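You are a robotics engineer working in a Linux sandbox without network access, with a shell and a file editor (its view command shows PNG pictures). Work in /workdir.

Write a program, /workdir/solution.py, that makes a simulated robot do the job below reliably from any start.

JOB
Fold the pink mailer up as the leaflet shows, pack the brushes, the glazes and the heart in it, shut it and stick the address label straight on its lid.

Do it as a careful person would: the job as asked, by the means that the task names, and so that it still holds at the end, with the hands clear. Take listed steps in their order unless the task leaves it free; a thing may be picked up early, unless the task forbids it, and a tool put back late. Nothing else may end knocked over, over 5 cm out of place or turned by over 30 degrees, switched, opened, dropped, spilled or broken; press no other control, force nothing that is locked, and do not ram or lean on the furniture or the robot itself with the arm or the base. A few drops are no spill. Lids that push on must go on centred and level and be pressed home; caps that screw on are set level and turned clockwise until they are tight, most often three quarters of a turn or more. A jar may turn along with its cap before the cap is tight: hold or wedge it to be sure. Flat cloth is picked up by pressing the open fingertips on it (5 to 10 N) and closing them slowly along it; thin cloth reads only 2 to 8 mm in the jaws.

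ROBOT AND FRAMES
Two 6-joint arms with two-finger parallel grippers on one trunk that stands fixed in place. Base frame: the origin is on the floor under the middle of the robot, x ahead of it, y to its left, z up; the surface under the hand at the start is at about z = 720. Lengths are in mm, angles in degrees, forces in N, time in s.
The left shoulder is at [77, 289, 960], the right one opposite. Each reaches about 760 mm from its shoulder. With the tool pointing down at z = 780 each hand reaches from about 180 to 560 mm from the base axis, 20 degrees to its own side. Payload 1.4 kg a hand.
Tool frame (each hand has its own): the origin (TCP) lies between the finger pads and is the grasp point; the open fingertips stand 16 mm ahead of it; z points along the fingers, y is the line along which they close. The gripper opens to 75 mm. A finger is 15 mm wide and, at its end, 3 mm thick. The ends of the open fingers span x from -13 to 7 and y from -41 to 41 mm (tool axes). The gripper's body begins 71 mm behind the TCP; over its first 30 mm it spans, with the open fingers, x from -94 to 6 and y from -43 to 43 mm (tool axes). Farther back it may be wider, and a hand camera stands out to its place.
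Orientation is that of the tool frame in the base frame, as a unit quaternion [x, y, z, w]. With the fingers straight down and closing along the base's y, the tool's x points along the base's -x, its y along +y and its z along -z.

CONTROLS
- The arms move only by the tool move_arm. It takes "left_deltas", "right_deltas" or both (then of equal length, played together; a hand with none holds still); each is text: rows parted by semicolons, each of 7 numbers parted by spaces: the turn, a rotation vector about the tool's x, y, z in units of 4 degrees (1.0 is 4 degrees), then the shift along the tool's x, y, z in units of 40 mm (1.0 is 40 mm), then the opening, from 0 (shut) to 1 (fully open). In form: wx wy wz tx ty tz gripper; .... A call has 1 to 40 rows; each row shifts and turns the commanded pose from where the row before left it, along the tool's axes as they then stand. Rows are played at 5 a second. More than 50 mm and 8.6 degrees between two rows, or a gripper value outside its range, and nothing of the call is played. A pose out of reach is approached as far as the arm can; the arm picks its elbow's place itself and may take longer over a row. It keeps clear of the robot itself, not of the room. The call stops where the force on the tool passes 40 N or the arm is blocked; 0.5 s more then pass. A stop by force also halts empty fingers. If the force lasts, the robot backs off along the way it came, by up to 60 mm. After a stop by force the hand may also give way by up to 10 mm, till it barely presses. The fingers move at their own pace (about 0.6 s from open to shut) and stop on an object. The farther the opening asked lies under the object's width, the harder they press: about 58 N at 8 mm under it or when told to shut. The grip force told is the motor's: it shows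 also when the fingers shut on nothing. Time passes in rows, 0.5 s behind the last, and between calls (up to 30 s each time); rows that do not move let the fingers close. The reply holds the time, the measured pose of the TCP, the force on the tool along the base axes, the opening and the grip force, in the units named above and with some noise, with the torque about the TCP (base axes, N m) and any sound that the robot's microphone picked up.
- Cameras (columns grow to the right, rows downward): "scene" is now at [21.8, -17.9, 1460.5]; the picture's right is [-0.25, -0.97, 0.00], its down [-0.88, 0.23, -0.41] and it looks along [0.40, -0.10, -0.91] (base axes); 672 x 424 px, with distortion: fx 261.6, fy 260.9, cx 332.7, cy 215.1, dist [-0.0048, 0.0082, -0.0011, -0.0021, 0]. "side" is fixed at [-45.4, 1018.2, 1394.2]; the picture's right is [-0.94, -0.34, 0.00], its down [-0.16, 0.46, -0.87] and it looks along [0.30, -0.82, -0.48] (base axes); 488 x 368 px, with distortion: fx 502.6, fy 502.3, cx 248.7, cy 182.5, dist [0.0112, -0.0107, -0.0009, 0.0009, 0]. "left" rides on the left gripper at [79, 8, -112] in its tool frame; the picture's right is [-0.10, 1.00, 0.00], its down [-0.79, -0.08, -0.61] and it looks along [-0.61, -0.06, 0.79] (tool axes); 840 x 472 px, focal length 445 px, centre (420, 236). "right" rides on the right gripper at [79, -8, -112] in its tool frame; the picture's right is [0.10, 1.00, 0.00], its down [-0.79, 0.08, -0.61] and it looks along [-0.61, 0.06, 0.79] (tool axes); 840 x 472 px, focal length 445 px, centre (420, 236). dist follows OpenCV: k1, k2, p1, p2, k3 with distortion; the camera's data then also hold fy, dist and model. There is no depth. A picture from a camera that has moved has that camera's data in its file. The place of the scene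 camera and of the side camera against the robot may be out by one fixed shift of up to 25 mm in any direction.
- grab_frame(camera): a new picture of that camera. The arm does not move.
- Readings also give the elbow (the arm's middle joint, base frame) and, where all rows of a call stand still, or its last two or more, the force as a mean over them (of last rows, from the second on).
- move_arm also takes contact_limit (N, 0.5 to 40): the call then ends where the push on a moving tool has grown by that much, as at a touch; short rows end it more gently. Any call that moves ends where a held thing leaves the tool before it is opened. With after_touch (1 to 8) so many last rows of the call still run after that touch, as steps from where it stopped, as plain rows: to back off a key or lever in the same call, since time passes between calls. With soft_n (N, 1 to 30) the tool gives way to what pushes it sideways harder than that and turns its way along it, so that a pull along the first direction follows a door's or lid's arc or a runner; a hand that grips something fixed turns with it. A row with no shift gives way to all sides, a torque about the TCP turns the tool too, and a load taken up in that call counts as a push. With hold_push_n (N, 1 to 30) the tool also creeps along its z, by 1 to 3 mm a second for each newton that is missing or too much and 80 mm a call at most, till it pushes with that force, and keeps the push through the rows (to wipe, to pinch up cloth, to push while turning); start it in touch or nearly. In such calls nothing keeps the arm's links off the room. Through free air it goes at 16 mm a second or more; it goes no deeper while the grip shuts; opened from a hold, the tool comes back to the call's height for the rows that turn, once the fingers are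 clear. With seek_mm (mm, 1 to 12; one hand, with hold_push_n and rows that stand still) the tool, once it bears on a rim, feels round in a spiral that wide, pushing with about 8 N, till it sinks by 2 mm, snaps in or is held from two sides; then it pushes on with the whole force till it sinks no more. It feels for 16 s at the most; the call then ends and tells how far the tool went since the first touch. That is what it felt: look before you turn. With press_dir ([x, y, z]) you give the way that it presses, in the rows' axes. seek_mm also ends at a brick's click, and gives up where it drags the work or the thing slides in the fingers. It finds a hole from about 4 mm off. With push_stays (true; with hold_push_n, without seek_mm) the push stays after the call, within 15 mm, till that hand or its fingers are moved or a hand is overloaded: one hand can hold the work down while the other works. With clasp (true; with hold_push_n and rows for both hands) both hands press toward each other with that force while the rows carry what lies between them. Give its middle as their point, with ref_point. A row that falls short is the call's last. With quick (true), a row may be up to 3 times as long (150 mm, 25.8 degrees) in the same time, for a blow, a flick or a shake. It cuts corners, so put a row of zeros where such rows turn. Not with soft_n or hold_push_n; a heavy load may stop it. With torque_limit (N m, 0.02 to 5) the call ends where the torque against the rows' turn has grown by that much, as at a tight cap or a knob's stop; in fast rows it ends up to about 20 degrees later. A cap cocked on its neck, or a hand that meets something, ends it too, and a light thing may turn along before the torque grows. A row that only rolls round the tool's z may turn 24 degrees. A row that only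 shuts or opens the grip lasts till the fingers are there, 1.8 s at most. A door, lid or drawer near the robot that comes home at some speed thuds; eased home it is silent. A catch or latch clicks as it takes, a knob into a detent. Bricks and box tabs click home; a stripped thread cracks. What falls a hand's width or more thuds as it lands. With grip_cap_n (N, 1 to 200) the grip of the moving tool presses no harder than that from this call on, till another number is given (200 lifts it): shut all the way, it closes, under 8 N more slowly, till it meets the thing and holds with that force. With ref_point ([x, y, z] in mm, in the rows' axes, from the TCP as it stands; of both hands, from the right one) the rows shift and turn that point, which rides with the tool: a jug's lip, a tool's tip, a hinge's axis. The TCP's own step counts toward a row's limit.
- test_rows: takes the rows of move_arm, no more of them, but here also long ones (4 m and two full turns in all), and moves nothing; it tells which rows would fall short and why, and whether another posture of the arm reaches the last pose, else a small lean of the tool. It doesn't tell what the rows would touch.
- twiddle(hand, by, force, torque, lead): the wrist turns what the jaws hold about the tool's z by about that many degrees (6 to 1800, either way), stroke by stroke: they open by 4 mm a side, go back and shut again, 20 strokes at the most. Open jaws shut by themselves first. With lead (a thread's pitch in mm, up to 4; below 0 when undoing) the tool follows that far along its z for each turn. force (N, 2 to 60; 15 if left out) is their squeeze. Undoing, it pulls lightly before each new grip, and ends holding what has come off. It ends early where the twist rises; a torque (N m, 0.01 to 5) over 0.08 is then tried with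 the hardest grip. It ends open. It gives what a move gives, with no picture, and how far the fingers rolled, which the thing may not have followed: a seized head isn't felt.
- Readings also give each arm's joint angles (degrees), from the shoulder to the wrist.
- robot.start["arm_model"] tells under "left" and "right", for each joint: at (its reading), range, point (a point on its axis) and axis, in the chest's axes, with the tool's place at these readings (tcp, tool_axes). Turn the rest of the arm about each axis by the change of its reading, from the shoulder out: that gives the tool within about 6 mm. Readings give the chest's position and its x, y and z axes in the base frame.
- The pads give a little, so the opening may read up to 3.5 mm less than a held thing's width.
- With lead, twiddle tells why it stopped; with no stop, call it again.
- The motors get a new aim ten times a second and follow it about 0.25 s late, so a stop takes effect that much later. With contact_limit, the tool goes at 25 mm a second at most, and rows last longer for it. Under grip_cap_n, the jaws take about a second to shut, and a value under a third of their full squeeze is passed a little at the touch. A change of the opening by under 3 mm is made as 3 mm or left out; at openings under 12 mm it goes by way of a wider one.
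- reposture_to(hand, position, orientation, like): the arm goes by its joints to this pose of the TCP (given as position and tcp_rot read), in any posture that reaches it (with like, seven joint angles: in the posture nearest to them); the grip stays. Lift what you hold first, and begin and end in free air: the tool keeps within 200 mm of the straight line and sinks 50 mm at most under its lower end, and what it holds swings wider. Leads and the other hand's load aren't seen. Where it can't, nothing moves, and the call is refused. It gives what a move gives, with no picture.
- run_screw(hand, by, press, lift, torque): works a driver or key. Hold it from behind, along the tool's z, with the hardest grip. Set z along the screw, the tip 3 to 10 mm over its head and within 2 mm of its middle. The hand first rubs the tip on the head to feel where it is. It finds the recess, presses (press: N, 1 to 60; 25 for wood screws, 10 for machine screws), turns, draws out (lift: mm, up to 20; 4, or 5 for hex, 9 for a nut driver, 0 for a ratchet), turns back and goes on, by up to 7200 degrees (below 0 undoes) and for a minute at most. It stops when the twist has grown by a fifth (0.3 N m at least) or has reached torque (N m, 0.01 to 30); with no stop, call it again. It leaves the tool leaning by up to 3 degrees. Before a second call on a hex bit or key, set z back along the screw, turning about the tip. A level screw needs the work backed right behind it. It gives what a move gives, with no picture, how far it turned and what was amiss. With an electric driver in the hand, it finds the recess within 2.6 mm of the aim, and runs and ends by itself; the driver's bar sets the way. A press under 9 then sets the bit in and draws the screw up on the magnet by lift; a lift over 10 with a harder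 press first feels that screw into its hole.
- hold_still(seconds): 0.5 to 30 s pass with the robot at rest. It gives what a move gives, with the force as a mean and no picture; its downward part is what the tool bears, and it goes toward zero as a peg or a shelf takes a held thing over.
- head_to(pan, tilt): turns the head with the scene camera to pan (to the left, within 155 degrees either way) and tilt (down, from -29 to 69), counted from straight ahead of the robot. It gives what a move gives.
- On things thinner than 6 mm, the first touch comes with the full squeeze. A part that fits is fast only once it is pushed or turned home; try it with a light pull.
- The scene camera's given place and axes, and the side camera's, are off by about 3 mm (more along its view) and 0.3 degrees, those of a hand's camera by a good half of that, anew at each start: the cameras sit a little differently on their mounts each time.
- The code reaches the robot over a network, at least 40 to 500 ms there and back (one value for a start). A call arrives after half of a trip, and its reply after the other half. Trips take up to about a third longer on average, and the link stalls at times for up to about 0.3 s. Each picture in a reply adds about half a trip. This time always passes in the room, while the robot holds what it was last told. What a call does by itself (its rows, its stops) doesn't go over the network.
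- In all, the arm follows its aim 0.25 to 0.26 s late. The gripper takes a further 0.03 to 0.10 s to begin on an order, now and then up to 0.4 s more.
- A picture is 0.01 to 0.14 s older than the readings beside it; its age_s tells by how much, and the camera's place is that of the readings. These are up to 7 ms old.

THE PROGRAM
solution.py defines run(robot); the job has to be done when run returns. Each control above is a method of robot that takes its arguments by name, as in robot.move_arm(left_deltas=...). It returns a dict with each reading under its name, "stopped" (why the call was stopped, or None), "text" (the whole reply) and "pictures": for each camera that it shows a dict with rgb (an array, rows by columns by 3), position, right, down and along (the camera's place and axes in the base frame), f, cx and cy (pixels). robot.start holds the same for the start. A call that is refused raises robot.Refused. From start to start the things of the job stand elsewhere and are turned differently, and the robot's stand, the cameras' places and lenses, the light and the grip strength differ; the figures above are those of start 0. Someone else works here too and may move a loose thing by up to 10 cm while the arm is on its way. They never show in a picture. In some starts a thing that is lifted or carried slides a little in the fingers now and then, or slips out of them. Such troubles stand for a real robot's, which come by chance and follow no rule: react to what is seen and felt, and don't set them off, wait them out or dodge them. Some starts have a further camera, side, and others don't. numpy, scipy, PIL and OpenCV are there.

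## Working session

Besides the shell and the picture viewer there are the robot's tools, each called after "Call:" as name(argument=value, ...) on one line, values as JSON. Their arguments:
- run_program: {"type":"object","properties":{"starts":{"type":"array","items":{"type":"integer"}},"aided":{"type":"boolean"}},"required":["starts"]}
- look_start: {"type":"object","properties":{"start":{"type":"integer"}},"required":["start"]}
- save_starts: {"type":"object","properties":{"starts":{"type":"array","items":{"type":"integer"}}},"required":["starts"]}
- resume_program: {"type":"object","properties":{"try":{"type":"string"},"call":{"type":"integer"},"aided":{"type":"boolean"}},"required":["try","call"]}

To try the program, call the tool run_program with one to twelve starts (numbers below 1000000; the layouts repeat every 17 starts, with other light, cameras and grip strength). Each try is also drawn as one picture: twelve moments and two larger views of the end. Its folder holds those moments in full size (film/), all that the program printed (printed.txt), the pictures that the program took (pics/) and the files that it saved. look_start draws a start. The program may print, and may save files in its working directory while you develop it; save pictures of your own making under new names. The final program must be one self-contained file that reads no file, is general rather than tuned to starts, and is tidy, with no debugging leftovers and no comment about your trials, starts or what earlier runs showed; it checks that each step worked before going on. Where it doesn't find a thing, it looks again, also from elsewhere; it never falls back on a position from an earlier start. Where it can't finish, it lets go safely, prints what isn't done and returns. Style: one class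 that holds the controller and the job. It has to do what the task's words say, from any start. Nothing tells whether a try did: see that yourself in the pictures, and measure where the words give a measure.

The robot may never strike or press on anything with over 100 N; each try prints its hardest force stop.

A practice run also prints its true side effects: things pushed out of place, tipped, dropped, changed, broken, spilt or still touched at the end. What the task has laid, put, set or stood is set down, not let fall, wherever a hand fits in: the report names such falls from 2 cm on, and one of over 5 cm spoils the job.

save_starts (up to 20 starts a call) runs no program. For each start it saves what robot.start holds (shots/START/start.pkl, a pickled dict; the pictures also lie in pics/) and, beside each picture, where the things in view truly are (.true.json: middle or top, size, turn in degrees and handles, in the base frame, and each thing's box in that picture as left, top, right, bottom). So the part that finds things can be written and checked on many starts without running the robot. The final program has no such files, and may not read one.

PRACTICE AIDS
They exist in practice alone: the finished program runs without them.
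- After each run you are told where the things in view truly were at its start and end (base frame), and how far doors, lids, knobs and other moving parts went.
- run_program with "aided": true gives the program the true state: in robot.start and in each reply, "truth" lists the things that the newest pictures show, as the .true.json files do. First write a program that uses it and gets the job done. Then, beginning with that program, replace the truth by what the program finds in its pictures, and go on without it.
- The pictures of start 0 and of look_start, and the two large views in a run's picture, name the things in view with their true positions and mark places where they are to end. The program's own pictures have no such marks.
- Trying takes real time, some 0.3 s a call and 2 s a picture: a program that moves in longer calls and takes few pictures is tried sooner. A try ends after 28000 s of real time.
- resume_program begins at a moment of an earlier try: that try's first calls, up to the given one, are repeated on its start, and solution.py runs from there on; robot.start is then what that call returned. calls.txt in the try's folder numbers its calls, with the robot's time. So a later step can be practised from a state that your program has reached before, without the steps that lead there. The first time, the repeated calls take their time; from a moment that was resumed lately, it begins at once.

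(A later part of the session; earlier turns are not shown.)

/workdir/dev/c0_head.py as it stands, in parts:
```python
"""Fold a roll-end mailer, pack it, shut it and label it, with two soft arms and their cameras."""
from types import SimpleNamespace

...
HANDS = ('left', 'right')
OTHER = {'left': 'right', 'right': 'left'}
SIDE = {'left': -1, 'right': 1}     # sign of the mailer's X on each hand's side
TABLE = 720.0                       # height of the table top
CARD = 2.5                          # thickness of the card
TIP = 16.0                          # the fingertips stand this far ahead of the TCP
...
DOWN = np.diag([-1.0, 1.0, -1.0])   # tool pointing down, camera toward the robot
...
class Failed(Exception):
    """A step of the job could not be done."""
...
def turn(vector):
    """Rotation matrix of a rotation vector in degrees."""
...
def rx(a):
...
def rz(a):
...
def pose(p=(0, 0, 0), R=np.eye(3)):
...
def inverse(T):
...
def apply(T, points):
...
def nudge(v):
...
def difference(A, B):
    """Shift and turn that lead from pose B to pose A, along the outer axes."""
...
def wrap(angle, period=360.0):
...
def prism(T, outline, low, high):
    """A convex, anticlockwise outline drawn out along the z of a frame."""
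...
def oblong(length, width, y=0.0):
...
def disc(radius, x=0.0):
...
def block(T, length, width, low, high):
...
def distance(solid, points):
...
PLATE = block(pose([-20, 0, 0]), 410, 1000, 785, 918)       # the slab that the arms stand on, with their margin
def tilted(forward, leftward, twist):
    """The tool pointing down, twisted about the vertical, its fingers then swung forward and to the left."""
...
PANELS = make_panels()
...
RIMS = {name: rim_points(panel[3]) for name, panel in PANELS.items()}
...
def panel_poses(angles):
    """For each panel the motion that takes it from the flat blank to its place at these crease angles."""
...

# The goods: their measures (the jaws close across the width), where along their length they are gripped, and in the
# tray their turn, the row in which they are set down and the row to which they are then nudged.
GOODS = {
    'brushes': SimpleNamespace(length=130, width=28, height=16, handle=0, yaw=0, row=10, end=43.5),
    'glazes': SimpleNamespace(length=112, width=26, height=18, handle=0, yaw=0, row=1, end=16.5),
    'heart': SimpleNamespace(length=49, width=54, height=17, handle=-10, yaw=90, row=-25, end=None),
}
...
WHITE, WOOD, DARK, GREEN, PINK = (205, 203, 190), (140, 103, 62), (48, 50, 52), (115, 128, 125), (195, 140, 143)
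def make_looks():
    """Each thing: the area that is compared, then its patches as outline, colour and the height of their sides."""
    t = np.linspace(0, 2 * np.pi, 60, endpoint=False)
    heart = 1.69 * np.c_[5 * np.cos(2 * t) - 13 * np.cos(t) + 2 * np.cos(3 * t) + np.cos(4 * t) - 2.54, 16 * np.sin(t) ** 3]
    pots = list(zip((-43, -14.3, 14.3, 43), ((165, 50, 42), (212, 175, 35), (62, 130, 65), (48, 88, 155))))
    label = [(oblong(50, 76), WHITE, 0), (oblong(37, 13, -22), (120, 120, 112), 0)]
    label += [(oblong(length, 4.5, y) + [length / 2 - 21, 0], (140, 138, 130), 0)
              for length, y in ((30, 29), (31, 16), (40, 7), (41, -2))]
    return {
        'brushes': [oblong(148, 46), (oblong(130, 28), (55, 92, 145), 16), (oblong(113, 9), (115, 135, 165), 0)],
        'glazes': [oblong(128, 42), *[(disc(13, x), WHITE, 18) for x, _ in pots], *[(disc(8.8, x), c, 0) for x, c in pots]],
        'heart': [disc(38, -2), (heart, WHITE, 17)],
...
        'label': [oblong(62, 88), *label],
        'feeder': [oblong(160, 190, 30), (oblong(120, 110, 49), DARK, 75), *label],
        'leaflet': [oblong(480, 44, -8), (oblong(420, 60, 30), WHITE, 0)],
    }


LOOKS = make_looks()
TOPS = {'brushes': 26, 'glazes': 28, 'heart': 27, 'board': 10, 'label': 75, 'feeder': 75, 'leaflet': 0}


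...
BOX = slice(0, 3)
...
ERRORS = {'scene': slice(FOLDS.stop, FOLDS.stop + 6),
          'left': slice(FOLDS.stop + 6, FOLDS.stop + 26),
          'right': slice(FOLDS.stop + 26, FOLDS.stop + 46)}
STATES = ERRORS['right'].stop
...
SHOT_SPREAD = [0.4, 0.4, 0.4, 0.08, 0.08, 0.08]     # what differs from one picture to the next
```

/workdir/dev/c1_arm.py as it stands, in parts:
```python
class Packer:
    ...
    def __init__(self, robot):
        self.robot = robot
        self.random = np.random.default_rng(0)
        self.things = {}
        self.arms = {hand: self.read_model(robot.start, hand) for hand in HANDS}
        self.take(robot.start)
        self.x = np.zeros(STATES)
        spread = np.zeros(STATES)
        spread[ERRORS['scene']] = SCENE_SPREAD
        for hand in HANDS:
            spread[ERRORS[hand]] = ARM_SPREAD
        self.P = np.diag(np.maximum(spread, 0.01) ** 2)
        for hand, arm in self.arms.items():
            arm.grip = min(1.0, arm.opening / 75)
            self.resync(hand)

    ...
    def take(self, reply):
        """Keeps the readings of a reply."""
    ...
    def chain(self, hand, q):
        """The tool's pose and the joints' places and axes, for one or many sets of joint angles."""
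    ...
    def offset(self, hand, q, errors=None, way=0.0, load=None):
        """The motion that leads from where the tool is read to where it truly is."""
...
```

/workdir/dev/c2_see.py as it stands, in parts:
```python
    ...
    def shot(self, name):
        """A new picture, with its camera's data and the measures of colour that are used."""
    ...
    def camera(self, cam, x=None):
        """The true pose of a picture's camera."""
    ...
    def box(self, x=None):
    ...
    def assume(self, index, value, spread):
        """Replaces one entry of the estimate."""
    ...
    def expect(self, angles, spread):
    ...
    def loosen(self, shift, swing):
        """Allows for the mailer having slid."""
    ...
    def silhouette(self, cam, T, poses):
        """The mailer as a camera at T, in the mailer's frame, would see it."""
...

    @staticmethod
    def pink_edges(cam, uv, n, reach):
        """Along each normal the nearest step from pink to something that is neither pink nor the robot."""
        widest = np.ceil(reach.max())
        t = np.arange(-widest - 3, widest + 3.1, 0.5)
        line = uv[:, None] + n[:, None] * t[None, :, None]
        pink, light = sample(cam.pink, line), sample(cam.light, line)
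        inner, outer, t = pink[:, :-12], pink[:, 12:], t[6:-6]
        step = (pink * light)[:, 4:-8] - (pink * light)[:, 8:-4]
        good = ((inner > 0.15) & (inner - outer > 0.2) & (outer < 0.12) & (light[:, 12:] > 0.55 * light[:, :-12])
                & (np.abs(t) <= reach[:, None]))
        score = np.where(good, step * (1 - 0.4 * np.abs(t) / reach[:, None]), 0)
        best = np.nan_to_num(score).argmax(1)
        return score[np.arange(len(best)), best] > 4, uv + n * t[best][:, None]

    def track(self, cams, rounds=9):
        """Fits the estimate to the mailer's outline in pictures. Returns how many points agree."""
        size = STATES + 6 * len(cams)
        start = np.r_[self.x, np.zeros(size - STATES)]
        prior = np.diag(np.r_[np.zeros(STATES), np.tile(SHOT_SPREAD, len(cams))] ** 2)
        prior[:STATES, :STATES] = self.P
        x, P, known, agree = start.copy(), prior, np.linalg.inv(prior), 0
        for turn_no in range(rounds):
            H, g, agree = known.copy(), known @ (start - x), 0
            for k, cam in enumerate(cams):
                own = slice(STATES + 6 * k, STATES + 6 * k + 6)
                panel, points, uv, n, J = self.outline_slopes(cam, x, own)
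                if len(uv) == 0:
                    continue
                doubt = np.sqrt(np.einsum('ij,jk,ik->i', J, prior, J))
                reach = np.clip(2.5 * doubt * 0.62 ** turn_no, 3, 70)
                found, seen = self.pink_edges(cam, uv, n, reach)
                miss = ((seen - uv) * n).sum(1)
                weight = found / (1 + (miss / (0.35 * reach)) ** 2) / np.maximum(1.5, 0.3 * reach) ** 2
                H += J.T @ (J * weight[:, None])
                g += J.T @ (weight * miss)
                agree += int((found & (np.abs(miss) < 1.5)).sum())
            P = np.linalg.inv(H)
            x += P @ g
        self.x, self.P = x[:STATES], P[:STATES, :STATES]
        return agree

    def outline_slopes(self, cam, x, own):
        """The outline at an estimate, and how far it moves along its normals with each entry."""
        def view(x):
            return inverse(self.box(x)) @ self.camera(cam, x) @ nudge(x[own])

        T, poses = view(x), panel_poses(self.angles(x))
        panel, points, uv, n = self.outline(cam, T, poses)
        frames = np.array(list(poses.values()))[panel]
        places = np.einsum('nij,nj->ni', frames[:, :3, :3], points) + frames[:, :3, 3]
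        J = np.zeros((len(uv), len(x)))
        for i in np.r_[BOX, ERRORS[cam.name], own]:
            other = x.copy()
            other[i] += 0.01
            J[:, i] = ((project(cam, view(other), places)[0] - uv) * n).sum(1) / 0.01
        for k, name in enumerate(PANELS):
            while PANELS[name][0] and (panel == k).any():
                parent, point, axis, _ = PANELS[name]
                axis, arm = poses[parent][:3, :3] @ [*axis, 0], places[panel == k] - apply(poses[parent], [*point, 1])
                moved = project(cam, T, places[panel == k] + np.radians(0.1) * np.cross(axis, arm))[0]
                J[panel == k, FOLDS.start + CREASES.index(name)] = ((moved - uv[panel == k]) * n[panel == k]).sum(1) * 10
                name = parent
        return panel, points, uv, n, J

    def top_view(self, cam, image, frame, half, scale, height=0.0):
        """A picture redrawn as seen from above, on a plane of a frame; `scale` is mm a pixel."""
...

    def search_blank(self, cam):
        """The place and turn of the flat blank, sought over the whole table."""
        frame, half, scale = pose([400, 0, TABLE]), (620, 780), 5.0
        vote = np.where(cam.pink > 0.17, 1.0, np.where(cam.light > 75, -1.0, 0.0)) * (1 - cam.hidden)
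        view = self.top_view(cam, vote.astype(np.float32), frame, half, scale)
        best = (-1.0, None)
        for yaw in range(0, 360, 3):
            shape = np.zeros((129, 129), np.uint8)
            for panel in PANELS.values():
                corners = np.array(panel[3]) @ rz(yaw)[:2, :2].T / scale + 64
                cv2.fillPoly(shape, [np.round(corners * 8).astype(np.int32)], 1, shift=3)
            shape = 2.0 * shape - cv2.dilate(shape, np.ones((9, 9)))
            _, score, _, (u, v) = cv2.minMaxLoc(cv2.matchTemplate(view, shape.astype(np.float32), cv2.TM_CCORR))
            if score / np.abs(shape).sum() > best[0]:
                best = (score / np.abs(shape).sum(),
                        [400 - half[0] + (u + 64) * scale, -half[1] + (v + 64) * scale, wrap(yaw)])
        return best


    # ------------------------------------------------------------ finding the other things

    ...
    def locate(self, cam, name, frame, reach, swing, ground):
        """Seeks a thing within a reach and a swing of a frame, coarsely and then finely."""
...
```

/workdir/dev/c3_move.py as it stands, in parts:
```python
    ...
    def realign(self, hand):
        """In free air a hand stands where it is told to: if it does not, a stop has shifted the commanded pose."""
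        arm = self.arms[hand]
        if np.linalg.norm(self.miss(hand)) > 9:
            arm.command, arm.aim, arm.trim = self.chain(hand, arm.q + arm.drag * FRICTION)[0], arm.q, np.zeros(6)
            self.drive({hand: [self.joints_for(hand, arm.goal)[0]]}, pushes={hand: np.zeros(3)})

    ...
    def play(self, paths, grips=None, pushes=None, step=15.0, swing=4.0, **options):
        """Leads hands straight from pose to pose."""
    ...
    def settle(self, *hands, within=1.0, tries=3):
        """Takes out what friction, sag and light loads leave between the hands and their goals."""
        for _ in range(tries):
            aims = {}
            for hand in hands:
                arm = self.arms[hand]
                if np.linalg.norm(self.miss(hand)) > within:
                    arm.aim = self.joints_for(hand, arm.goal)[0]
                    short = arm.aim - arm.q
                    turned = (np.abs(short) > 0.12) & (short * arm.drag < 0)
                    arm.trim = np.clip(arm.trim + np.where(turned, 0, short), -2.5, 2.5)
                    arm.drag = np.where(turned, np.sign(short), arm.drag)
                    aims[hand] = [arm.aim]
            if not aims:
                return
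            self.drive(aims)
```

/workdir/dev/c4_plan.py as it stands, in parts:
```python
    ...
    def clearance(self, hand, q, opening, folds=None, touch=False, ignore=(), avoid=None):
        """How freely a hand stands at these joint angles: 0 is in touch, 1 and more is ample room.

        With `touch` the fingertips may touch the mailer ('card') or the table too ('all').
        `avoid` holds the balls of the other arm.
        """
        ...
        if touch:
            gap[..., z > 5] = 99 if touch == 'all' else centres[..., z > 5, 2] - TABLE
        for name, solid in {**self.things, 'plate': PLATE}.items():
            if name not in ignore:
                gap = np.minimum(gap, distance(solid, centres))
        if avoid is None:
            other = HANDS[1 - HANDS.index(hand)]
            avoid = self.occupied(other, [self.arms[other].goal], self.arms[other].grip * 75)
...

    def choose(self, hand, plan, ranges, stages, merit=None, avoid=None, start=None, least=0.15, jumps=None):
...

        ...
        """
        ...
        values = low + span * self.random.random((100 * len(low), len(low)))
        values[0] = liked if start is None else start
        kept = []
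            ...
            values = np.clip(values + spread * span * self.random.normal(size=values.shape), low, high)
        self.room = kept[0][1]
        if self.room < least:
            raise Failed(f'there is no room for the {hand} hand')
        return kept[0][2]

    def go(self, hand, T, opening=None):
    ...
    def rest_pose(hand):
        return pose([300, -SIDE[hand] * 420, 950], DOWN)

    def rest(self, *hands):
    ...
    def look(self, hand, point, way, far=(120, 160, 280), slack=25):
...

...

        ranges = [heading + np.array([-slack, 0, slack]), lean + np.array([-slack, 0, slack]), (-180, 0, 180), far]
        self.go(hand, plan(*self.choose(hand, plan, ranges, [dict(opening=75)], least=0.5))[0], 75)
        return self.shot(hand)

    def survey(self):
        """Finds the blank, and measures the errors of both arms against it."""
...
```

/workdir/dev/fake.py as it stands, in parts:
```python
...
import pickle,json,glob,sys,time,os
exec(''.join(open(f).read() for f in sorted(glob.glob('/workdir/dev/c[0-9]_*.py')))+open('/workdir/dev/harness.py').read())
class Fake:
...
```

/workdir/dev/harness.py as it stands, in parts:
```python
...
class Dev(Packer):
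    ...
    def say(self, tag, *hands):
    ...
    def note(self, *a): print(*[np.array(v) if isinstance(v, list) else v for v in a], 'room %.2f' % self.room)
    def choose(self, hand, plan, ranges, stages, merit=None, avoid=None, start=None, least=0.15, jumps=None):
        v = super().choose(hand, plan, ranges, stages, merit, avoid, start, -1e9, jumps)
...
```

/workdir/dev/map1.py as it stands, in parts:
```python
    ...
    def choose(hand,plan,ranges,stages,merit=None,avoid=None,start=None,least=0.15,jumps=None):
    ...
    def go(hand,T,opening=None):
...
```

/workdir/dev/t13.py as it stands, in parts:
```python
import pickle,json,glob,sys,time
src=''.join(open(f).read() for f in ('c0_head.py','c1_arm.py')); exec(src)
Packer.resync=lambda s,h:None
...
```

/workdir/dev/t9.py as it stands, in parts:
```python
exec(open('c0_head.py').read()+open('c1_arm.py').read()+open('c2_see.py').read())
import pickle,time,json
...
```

Call:
resume_program(try="027_start8", call=212, aided=true)

```text
start 8: the program ran to its end; ended at 520 s after 36 calls; force stops 0; side effects: kit box front is still touched; kit box right back ear is still touched; picture: runs/053_start8/film.png
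truly, at the start (base frame, mm): pink mailer middle [375.0, -1.0, 721.0], turned -76.0 degrees; brushes middle [533.0, 399.0, 738.0], turned -58.0 degrees; pink mailer inside top [379.0, 0.0, 723.0], turned -76.0 degrees; glazes middle [471.0, 357.0, 739.0], turned -53.0 degrees; heart middle [419.0, 298.0, 738.0], turned -62.0 degrees; address label middle [413.0, -312.0, 795.0], turned -116.0 degrees; label feeder middle [453.0, -332.0, 757.0], turned -116.0 degrees; pink mailer left inner wall middle [326.0, 192.0, 721.0], turned to 0.0 degrees (shut 90.0, open 0.0); pink mailer left wall top middle [334.0, 159.0, 721.0], turned to -0.0 degrees (shut 90.0, open 0.0); pink mailer left outer wall middle [343.0, 125.0, 721.0], turned to -0.0 degrees (shut 90.0, open 0.0); pink mailer left back ear middle [432.0, 139.0, 721.0], turned to 0.0 degrees (shut 90.0, open 0.0); pink mailer left front ear middle [259.0, 94.0, 721.0], turned to -0.0 degrees (shut 90.0, open 0.0); goods board middle [471.0, 357.0, 725.0], turned -56.0 degrees; pink mailer right inner wall middle [425.0, -194.0, 721.0], turned to 0.0 degrees (shut 90.0, open 0.0); pink mailer right front ear middle [319.0, -140.0, 721.0], turned to -0.0 degrees (shut 90.0, open 0.0); pink mailer left lid wing middle [523.0, 151.0, 721.0], turned to 0.0 degrees (shut 90.0, open 0.0)
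truly, at the end (base frame, mm): pink mailer middle [345.0, -21.0, 733.0], turned -96.0 degrees; brushes middle [533.0, 399.0, 738.0], turned -58.0 degrees; pink mailer inside top [349.0, -22.0, 734.0], turned -96.0 degrees; glazes middle [471.0, 357.0, 739.0], turned -53.0 degrees; heart middle [419.0, 298.0, 738.0], turned -62.0 degrees; pink mailer right back ear middle [413.0, -126.0, 757.0], turned to 90.5 degrees (shut 90.0, open 0.0); pink mailer right lid wing middle [505.0, -152.0, 761.0], turned to 0.8 degrees (shut 90.0, open 0.0); pink mailer right outer wall middle [332.0, -150.0, 723.0], turned to 5.9 degrees (shut 90.0, open 0.0); pink mailer back wall middle [433.0, -31.0, 742.0], turned to 20.9 degrees (shut 90.0, open 0.0); pink mailer right front ear middle [303.0, -119.0, 752.0], turned to 81.3 degrees (shut 90.0, open 0.0); pink mailer right wall top middle [328.0, -185.0, 723.0], turned to -0.6 degrees (shut 90.0, open 0.0); pink mailer lid middle [516.0, -43.0, 772.0], turned to -0.2 degrees (shut 90.0, open 0.0); pink mailer right inner wall middle [325.0, -218.0, 730.0], turned to 15.2 degrees (shut 90.0, open 0.0); pink mailer front wall middle [288.0, -19.0, 765.0], turned to 91.8 degrees (shut 90.0, open 0.0); pink mailer left back ear middle [432.0, 57.0, 775.0], turned to 98.8 degrees (shut 90.0, open 0.0); pink mailer tuck flap middle [596.0, -54.0, 800.0], turned to -1.3 degrees (shut 90.0, open 0.0)
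truly, parts that move: pink mailer left inner wall turns from 90 (shut) to 0 (open) degrees: 0 at the start, 0 to 43 on the way, 9.7 at the end; pink mailer left wall top turns from 90 (shut) to 0 (open) degrees: -0 at the start, -4.3 to 1.5 on the way, -1.5 at the end; pink mailer left outer wall turns from 90 (shut) to 0 (open) degrees: -0 at the start, -0 to 3 on the way, 0.2 at the end; pink mailer left back ear turns from 90 (shut) to 0 (open) degrees: 0 at the start, 0 to 172 on the way, 98.8 at the end; pink mailer left front ear turns from 90 (shut) to 0 (open) degrees: -0 at the start, -8.8 to 156.9 on the way, 80.7 at the end; pink mailer right inner wall turns from 90 (shut) to 0 (open) degrees: 0 at the start, 0 to 42.7 on the way, 15.2 at the end; pink mailer right front ear turns from 90 (shut) to 0 (open) degrees: -0 at the start, -8.8 to 157.3 on the way, 81.3 at the end; pink mailer left lid wing turns from 90 (shut) to 0 (open) degrees: 0 at the start, 0 to 0.7 on the way, 0.7 at the end
pivot [134.6 100.2 171.5 225.9   0.2] room 0.74
hold left [-155.8   -0.6  -32.6   26.6] room 1.05
#216 held l miss[-2.2 -2.5 -0.6] F[-1 -1 14] o60 | lt-4 li3
#221 pinched r miss[ 1.3 -0.6 -0.5] F[-1  1  1] o2 | rbe91 lt-3
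MARK pinched call 221
#223 24 r miss[1.3 8.2 1.5] F[ 0  4 -2] o2 | box[378, -14, 726] y-98 t2 B11 rbe89 lo2 li2
#225 48 r miss[ 5.3 10.3  4.1] F[-1  5 -2] o2 | box[370, -14, 726] y-101 t3 B22 rbe88 lo3 lt-2
#227 72 r miss[ 7.6 13.2  7.8] F[ 1  4 -1] o2 | box[364, -13, 724] y-103 t1 B33 rbe89
#229 92 r miss[ 7.7 18.3 16.1] F[1 4 4] o2 | box[362, -12, 721] y-103 t0 B41 rbe90
#231 6N r miss[ 8.5 17.5 15.5] F[ 2  3 10] o2 | 
#233 12N r miss[ 9.7 16.9 14.6] F[ 3  2 17] o2 | 
#238 alone r miss[ 9.9 17.3 14.4] F[ 3  4 16] o2 | box[362, -12, 722] y-103 t0 B40 li9
#243 carried r miss[ 7.3 10.5  7. ] F[ 3  0 17] o3 | box[356, -11, 722] y-100 t0 F92 B20 rbe92
#248 carried r miss[-17.8   3.3   4.7] F[-2  0 16] o3 | box[345, -21, 733] y-96 t6 F91 rfe81 rbe90 ro5
```

```bash
cd /workdir/dev && pkill -f map1.py; mkdir -p old2 && cp c*.py harness.py fake.py old2/ && python3 - <<'E'
s=open('c0_head.py').read()
s=s.replace('''        'board': [oblong(210, 280), (oblong(170, 240), WOOD, 10), (oblong(130, 28, 75), (70, 100, 145), 0),
                  (oblong(112, 26), (160, 160, 135), 0), (disc(22) - [0, 75], WHITE, 0)],
''','''        'board': [np.r_[oblong(210, 280)[[0, 1, 2, 3, 0]], oblong(140, 205)[[0, 1, 2, 3, 0]]], (oblong(170, 240), WOOD, 10)],
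''')
s=s.replace('''TOPS = {'brushes': 26, 'glazes': 28, 'heart': 27, 'board': 10, 'label': 75, 'feeder': 75, 'leaflet': 0}
''','''BOARD, FEEDER = 10.0, 75.0      # heights of the goods' board and of the label's feeder
''')
s=s.replace('''# The goods: their measures''','''# Where the mailer is best placed for a step: its x, y and turn, and how much each may differ. Then spots beside it (X toward
# the working hand, Y) with the least x that keeps that hand off the robot and the most distance from its shoulder.
WISHES = {
    'ear': ((400, -40, -90), (60, 110, 25), [(150, 90, 300, 500)]),
    'front': ((420, -40, -90), (70, 110, 40), [(70, -222, 235, 450)]),
    'side': ((400, -40, -90), (60, 110, 25), [(230, 0, 290, 470), (330, 0, 250, 999)]),
    'back': ((395, -40, -90), (60, 110, 25), [(95, 100, 452, 468)]),
    'roll': ((410, -40, -90), (50, 110, 15), [(95, -120, 256, 999), (330, 10, 250, 999)]),
    'lid': ((412, -30, -91), (25, 70, 8), [(30, -130, 275, 999)]),
}

# The goods: their measures''')
open('c0_head.py','w').write(s)

s=open('c1_arm.py').read()
s=s.replace("        self.things = {}\n","""        self.things, self.places = {}, {}   # the solids to keep clear of, and the poses of things' tops
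        self.edge = 0.0                     # x of the table's near edge
        self.carrier = None                 # the hand that has the mailer in its jaws
        self.planned = np.eye(4)            # the mailer's pose for which the present step was planned
        self.room, self.least = 9.0, 0.1    # the least room in the plans made so far, and the least that will do
""")
open('c1_arm.py','w').write(s)

s=open('c2_see.py').read()
s=s.replace('''"""Fits the estimate to the mailer's outline in pictures. Returns how many points agree."""''','''"""Fits the estimate to the mailer's outline in pictures. Returns False, and leaves it, if it is not there."""''')
a=s.index('    def track('); b=s.index('    def outline_slopes')
s=s[:a]+'''    def track(self, cam, rounds=9):
        """Fits the estimate to the mailer's outline in a picture. Returns False, and leaves it, if that fails."""
        start, prior = np.r_[self.x, np.zeros(6)], np.diag(np.r_[np.zeros(STATES), SHOT_SPREAD] ** 2)
        prior[:STATES, :STATES] = self.P
        x, known = start.copy(), np.linalg.inv(prior)
        for turn_no in range(rounds):
            uv, n, J = self.outline_slopes(cam, x)
            if len(uv) < 12:
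                return True
            doubt = np.sqrt(np.einsum('ij,jk,ik->i', J, prior, J))
            reach = np.clip(2.5 * doubt * 0.62 ** turn_no, 3, 70)
            found, seen = self.pink_edges(cam, uv, n, reach)
            miss = ((seen - uv) * n).sum(1)
            weight = found / (1 + (miss / (0.35 * reach)) ** 2) / np.maximum(1.5, 0.3 * reach) ** 2
            P = np.linalg.inv(known + J.T @ (J * weight[:, None]))
            x += P @ (known @ (start - x) + J.T @ (weight * miss))
        agree = (found & (np.abs(miss) < 2)).mean()
        self.tracked(cam, len(uv), agree, x[:STATES])
        if agree < 0.3:
            return len(uv) < 40
        self.x, self.P = x[:STATES], P[:STATES, :STATES]
        for hand, arm in self.arms.items():
            arm.goal = self.offset(hand, arm.aim) @ self.chain(hand, arm.aim)[0]
        return True

'''+s[b:]
s=s.replace("def outline_slopes(self, cam, x, own):","def outline_slopes(self, cam, x):").replace("nudge(x[own])","nudge(x[STATES:])").replace("np.r_[BOX, ERRORS[cam.name], own]","np.r_[BOX, ERRORS[cam.name], STATES:len(x)]").replace("        return panel, points, uv, n, J\n","        return uv, n, J\n")
a=s.index('    def search_blank('); b=s.index('    # ------------------------------------------------------------ finding the other')
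s=s[:a]+'''    @staticmethod
    def votes(cam):
        """1 where a picture shows pink, -1 where it clearly shows something else, 0 where that is open."""
        return np.float32(np.where(cam.pink > 0.17, 1.0, np.where(cam.light > 60, -1.0, 0.0)) * (1 - cam.hidden))

    def search_mailer(self, cam, swing):
        """Seeks the mailer, folded as it is, over the whole table and within a swing of its turn."""
        frame, half, scale = pose([400, 0, TABLE]), (620, 780), 5.0
        view, poses = self.top_view(cam, self.votes(cam), frame, half, scale), panel_poses(self.angles())
        eye, best = self.camera(cam)[:3, 3] - self.box()[:3, 3], (-1.0, None)
        for yaw in self.x[2] + np.arange(-swing, swing + 1, 3):
            shape = np.zeros((141, 141), np.uint8)
            for name, panel in PANELS.items():
                p = apply(pose(R=rz(yaw)) @ poses[name], [(*corner, 0) for corner in panel[3]])
                corners = (p + (p - eye) * p[:, 2:] / (eye[2] - p[:, 2:]))[:, :2] / scale + 70
                cv2.fillPoly(shape, [np.round(corners * 8).astype(np.int32)], 1, shift=3)
            shape = np.float32(2.0 * shape - cv2.dilate(shape, np.ones((9, 9))))
            _, score, _, (u, v) = cv2.minMaxLoc(cv2.matchTemplate(view, shape / np.abs(shape).sum(), cv2.TM_CCORR))
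            best = max(best, (score, [400 - half[0] + (u + 70) * scale, -half[1] + (v + 70) * scale, wrap(yaw)]))
        self.note('searched', best[0], best[1])
        for i, spread in enumerate((12, 12, 3)):
            self.assume(i, best[1][i], spread)
        return best[0] > 0.3

    def gauge(self, cam, name, lowest, highest):
        """Corrects the expected angle of a crease to the nearest one that fits the pink in a picture."""
        T, votes, folds = inverse(self.box()) @ self.camera(cam), self.votes(cam), self.angles()
        angles = np.arange(lowest, highest + 1, 4.0)
        fit = np.array([(votes * self.silhouette(cam, T, panel_poses({**folds, name: a}))).sum() for a in angles])
        likely = angles[fit >= fit.max() - 15 - 0.2 * np.ptp(fit)]
        self.note('gauge', name, 'expected %.0f' % folds[name], 'likely', likely[[0, -1]], 'range %.0f' % np.ptp(fit))
        if np.abs(likely - folds[name]).min() > 4:
            self.expect({name: angles[fit.argmax()]}, 6)

'''+s[b:]
s+='''
    def keep(self, name, T):
        """Notes where the top of a thing is, and the room that it takes up."""
        self.places[name] = T
        if name in GOODS:
            self.things[name] = block(T, GOODS[name].length, GOODS[name].width, -GOODS[name].height, 0)
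        elif name == 'leaflet':
            self.things[name] = prism(T @ pose(R=rx(-25)), oblong(440, 300, 150), -200, 310)
        else:
            self.things[name] = prism(T, *{'board': (oblong(174, 244), -BOARD, 0), 'label': (oblong(56, 82), -4, 3),
                                           'feeder': (oblong(124, 122, 45), -FEEDER, 0)}[name])

    def find_things(self, cam):
        """Finds the furnishings, the board, the goods and the feeder in a picture of the whole table."""
        view = self.top_view(cam, cam.rgb * (1 - cam.hidden[..., None]), pose([550, 0, TABLE]), (350, 900), 5.0)
        x, y, light = np.arange(200, 901, 5), np.arange(-900, 901, 5), view.mean(-1)
        green = (view[..., 1] - view[..., 0]) / (light + 8)
        table, wood = (green > 0) & (light > 60), (green < -0.1) & (view[..., 2] < 0.9 * view[..., 1])
        middle, far = np.abs(y) < 450, x > 450
        off = (table[middle].sum(0) < 0.15 * wood[middle].sum(0)) & (x < 450)
        self.edge = x[off].max(initial=0) + 5
        bare = table[:, far].sum(1) < 0.1 * (light[:, far] > 0).sum(1)
        for hand, s in SIDE.items():
            side = np.abs(y[bare & (-s * y > 400)]).min(initial=900) + 30
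            self.things[hand + ' furniture'] = block(pose([800, -s * (side + 300), 0]), 800, 600, 0, 900 if s < 0 else 2000)
        for name, centre, top, reach, swing, ground in (
                ('leaflet', (720, 0), 0, (300, 250), 42, GREEN), ('feeder', (420, -420), FEEDER, 280, 66, GREEN),
                ('glazes', (450, 330), BOARD + GOODS['glazes'].height, 330, 180, WOOD)):
            score, T = self.locate(cam, name, pose([*centre, TABLE + top], rz(-90)), reach, swing, ground)
            self.note('found', name, '%.2f' % score, T[:3, 3])
            if score < 0.5:
                return False
            self.keep(name, T)
        self.keep('label', self.places['feeder'])
        board = pose([0, 0, -GOODS['glazes'].height]) @ self.places['glazes']
        self.keep('board', self.locate(cam, 'board', board, 100, 90, GREEN)[1])
        for name, y in (('brushes', 75), ('heart', -75)):
            self.keep(name, board @ pose([0, y, GOODS[name].height], rz(-90 * (name == 'heart'))))
            self.seek(cam, name, 60, 180)
        return True

    def seek(self, cam, name, reach, swing, grounds=(WOOD,)):
        """Looks in a picture for one of the goods, or the label, near where it was. Returns whether it is there."""
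        score, T = max((self.locate(cam, name, self.places[name], reach, swing, ground) for ground in grounds),
                       key=lambda found: found[0])
        self.note('seek', cam.name, name, '%.2f' % score, difference(T, self.places[name])[[0, 1, 5]])
        if score > 0.62:
            self.keep(name, T)
        return score > 0.62
'''
open('c2_see.py','w').write(s)

s=open('c3_move.py').read()
s=s.replace('''        if np.linalg.norm(self.miss(hand)) > 9:
''','''        if np.linalg.norm(apply(self.chain(hand, arm.aim)[0], [0, 0, TIP]) - apply(arm.read, [0, 0, TIP])) > 9:
            self.note('realign', hand, self.miss(hand))
''')
open('c3_move.py','w').write(s)
E
python3 - <<'E'
import os; os.chdir('/workdir/dev')
s=open('c4_plan.py').read()
s=s.replace("def choose(self, hand, plan, ranges, stages, merit=None, avoid=None, start=None, least=0.15, jumps=None):","def choose(self, hand, plan, ranges, stages, merit=None, avoid=None, jumps=None):")
s=s.replace("values[0] = liked if start is None else start","values[0] = liked")
s=s.replace('''        self.room = kept[0][1]
        if self.room < least:
            raise Failed(f'there is no room for the {hand} hand')
        return kept[0][2]
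''','''        self.chosen(hand, plan, stages, avoid, *kept[0][1:])
        if kept[0][1] < self.least:
            raise Failed(f'there is no room for the {hand} hand')
        self.room = min(self.room, kept[0][1])
        return kept[0][2]
''')
s=s.replace('''        for name, solid in {**self.things, 'plate': PLATE}.items():
            if name not in ignore:
                gap = np.minimum(gap, distance(solid, centres))
''','''        for name, solid in {**self.things, 'plate': PLATE}.items():
            if name not in ignore and distance(solid, centres[:, 0]).min() < 550 - 250 * (name in GOODS):
                gap = np.minimum(gap, distance(solid, centres))
''')
s=s.replace("other = HANDS[1 - HANDS.index(hand)]","other = OTHER[hand]")
s=s.replace("return pose([300, -SIDE[hand] * 420, 950], DOWN)","return pose([290, -SIDE[hand] * 470, 985], DOWN)")
s=s.replace('''        for hand in hands:
            self.go(hand, self.rest_pose(hand))
''','''        for hand in hands:
            if np.abs(difference(self.arms[hand].goal, self.rest_pose(hand))).max() > 20:
                self.go(hand, self.rest_pose(hand))
''')
s=s.replace("[dict(opening=75)], least=0.5))[0], 75)","[dict(opening=75)]))[0], 75)")
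a=s.index('    def survey(self)')
s=s[:a]+'''    def watch(self, *creases):
        """Finds the mailer anew from the head, and checks creases, each given with its lowest and highest angle."""
        self.loosen(3, 1.5)
        for pan in (0, 15, -15):
            if pan:
                self.take(self.robot.head_to(pan=pan, tilt=62))
            cam = self.shot('scene')
            for crease in creases:
                self.gauge(cam, *crease)
            if self.track(cam) or (self.search_mailer(cam, 45) and self.track(cam)):
                self.say('watched')
                return cam
        raise Failed('the mailer is not to be seen')

    def survey(self):
        """Finds the blank, measures the errors of both arms against it, and finds the other things."""
        self.play({hand: [self.rest_pose(hand)] for hand in HANDS}, step=40, swing=7)
        self.take(self.robot.head_to(pan=0, tilt=62))
        self.x[BOX] = 400, 0, -90
        self.search_mailer(self.shot('scene'), 180)
        self.loosen(25, 2)
        self.watch()
        for hand in HANDS:
            for swing, lean, roll, back in ((0, 15, 0, 170), (-25, 35, 50, 180), (25, 35, -50, 180), (0, 5, 0, 130)):
                centre = apply(self.box(), [0, 30, 0])
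                heading = np.degrees(np.arctan2(*(centre - self.arms[hand].base)[1::-1]))

                def plan(lean, back):
                    return [pose(centre, rz(heading + swing) @ tilted(lean, 0, 0) @ rz(roll)) @ pose([0, 0, -back])]

                values = self.choose(hand, plan, [(0, lean, 65), (120, back, 300)], [dict(opening=75)])
                self.go(hand, plan(*values)[0], 75)
                if not self.track(self.shot(hand)):
                    self.rest(hand)
                    self.watch()
            self.rest(hand)
        for pan in (0, 20, -20):
            self.take(self.robot.head_to(pan=pan, tilt=62))
            if self.find_things(self.watch()):
                return
        raise Failed('the goods, the label or the leaflet are not to be seen')

    # ------------------------------------------------------------ giving each step a place
    # A step is a generator: it plans, yields, and then acts. So it can be planned for any place of the mailer.

    def rehearse(self, step, place, least):
        """Plans a step as if the mailer stood at a place. Returns the room in it, or -9 if that is under `least`."""
        here, goals = self.x[BOX].copy(), {hand: arm.goal for hand, arm in self.arms.items()}
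        motion, self.x[BOX], self.room, self.least = self.box(place) @ inverse(self.box()), place, 9.0, least
        try:
            if self.carrier:
                arm = self.arms[self.carrier]
                arm.goal = motion @ arm.goal
                if np.abs(place - here).max() > 0:
                    self.choose(self.carrier, lambda _: [arm.goal], [(0, 0, 0)], [dict(opening=CARD, ignore=PANELS)])
            next(step)
            return self.room
        except Failed:
            return -9.0
        finally:
            self.x[BOX], self.least = here, 0.1
            for hand, arm in self.arms.items():
                arm.goal = goals[hand]

    def free_places(self, hands, wish):
        """Places to which the mailer can be slid, each with a hand; the most promising ones come first."""
        liked, scales, spots = WISHES[wish]
        here, poses = self.x[BOX].copy(), panel_poses(self.angles())
        rim = np.concatenate([apply(poses[name], RIMS[name][0][::3]) for name in PANELS])
        solids = [solid for name, solid in self.things.items() if name != 'label']

        def gap(place):
            T = self.box(place)
            return min(apply(T, [(-98, -59, 0), (98, -59, 0)])[:, 0].min() - self.edge + 8,
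                       *[distance(solid, apply(T, rim)).min() for solid in solids])

        found = []
        for place in self.random.uniform((320, -260, -140), (500, 120, -45), (5000, 3)):
            for hand in hands:
                cost = (((place - liked) / scales) ** 2).sum() + (((place - here) / (300, 300, 90)) ** 2).sum()
                points = apply(self.box(place), [(SIDE[hand] * X, Y, 70) for X, Y, _, _ in spots])
                short = np.maximum([spot[2] for spot in spots] - points[:, 0], 0)
                far = np.linalg.norm((points - self.arms[hand].base)[:, :2], axis=1) - [spot[3] for spot in spots]
                tight = 70 - np.min([distance(solid, points) for solid in solids], 0)
                cost += (short ** 2 + np.maximum(far, 0) ** 2 + np.maximum(tight, 0) ** 2).sum() / 15 ** 2
                if wish == 'front':
                    cost += max(self.edge + 12 - apply(self.box(place), [SIDE[hand] * 55, -130, 0])[0], 0) ** 2 / 9
                found.append((cost, hand, place))
        given, narrowest = [], min(gap(here) - 1, 4)
        for _, hand, place in sorted(found, key=lambda entry: entry[0]):
            if (all(hand != h or np.abs((place - p) / (22, 40, 8)).max() > 1 for h, p in given) and gap(place) > 9
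                    and all(gap(between) > narrowest for between in np.linspace(here, place, 7)[1:-1])):
                given.append((hand, place))
                yield hand, place

    def perform(self, make_step, hands, wish, enough=0.65):
        """Does a step with one of these hands, after sliding the mailer to a better place if it is cramped."""
        here, best = self.x[BOX].copy(), SimpleNamespace(room=0.1, step=None)
        elsewhere = self.free_places(hands, wish) if self.handles() else ()
        for k, (hand, place) in enumerate(chain([(hand, here) for hand in hands], islice(elsewhere, 12))):
            step, least = make_step(hand), best.room + 0.1 * (best.step is not None)
            room, drag = self.rehearse(step, place, least), None
            if room > 0 and place is not here:
                drag = next((d for d in (self.drag(place, *handle) for handle in self.handles())
                             if self.rehearse(d, here, 0.4) > 0), None)
            self.note('rehearsed', wish, hand, place, '%.2f' % room, drag is not None)
            if room > 0 and (drag or place is here):
                best = SimpleNamespace(room=room, step=step, hand=hand, place=place, drag=drag)
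            if best.room >= enough - 0.04 * max(k - 4, 0):
                break
        if best.step is None:
            raise Failed('there is no place on the table that leaves room for the hands')
        if best.drag:
            self.planned = self.box()
            next(best.drag, None)
            if np.abs((self.x[BOX] - best.place) / (12, 12, 5)).max() > 1:
                raise Failed('the mailer did not follow')
        self.planned = self.box(best.place)
        next(best.step, None)
        return best.hand

    def shifted(self, path):
        """Planned poses, carried over to where the mailer is now."""
        return [self.box() @ inverse(self.planned) @ T for T in path]

    def approach(self, hand, path, opening):
        """Goes to the first pose of a planned path, and corrects the path by what the hand's camera sees there."""
        self.go(hand, self.shifted(path)[0], opening)
        self.loosen(1, 0.4)
        shift = slice(ERRORS[hand].start + 6, ERRORS[hand].start + 8)
        self.P[shift, shift] += 0.5 * np.eye(2)
        if not self.track(self.shot(hand)):
            raise Failed('the mailer is not where it was')
        return self.shifted(path)
'''
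open('c4_plan.py','w').write(s)
s=open('c0_head.py').read()
s=s.replace("from types import","from itertools import chain, islice\nfrom types import")
open('c0_head.py','w').write(s)
E
```

```text
(no output)
```

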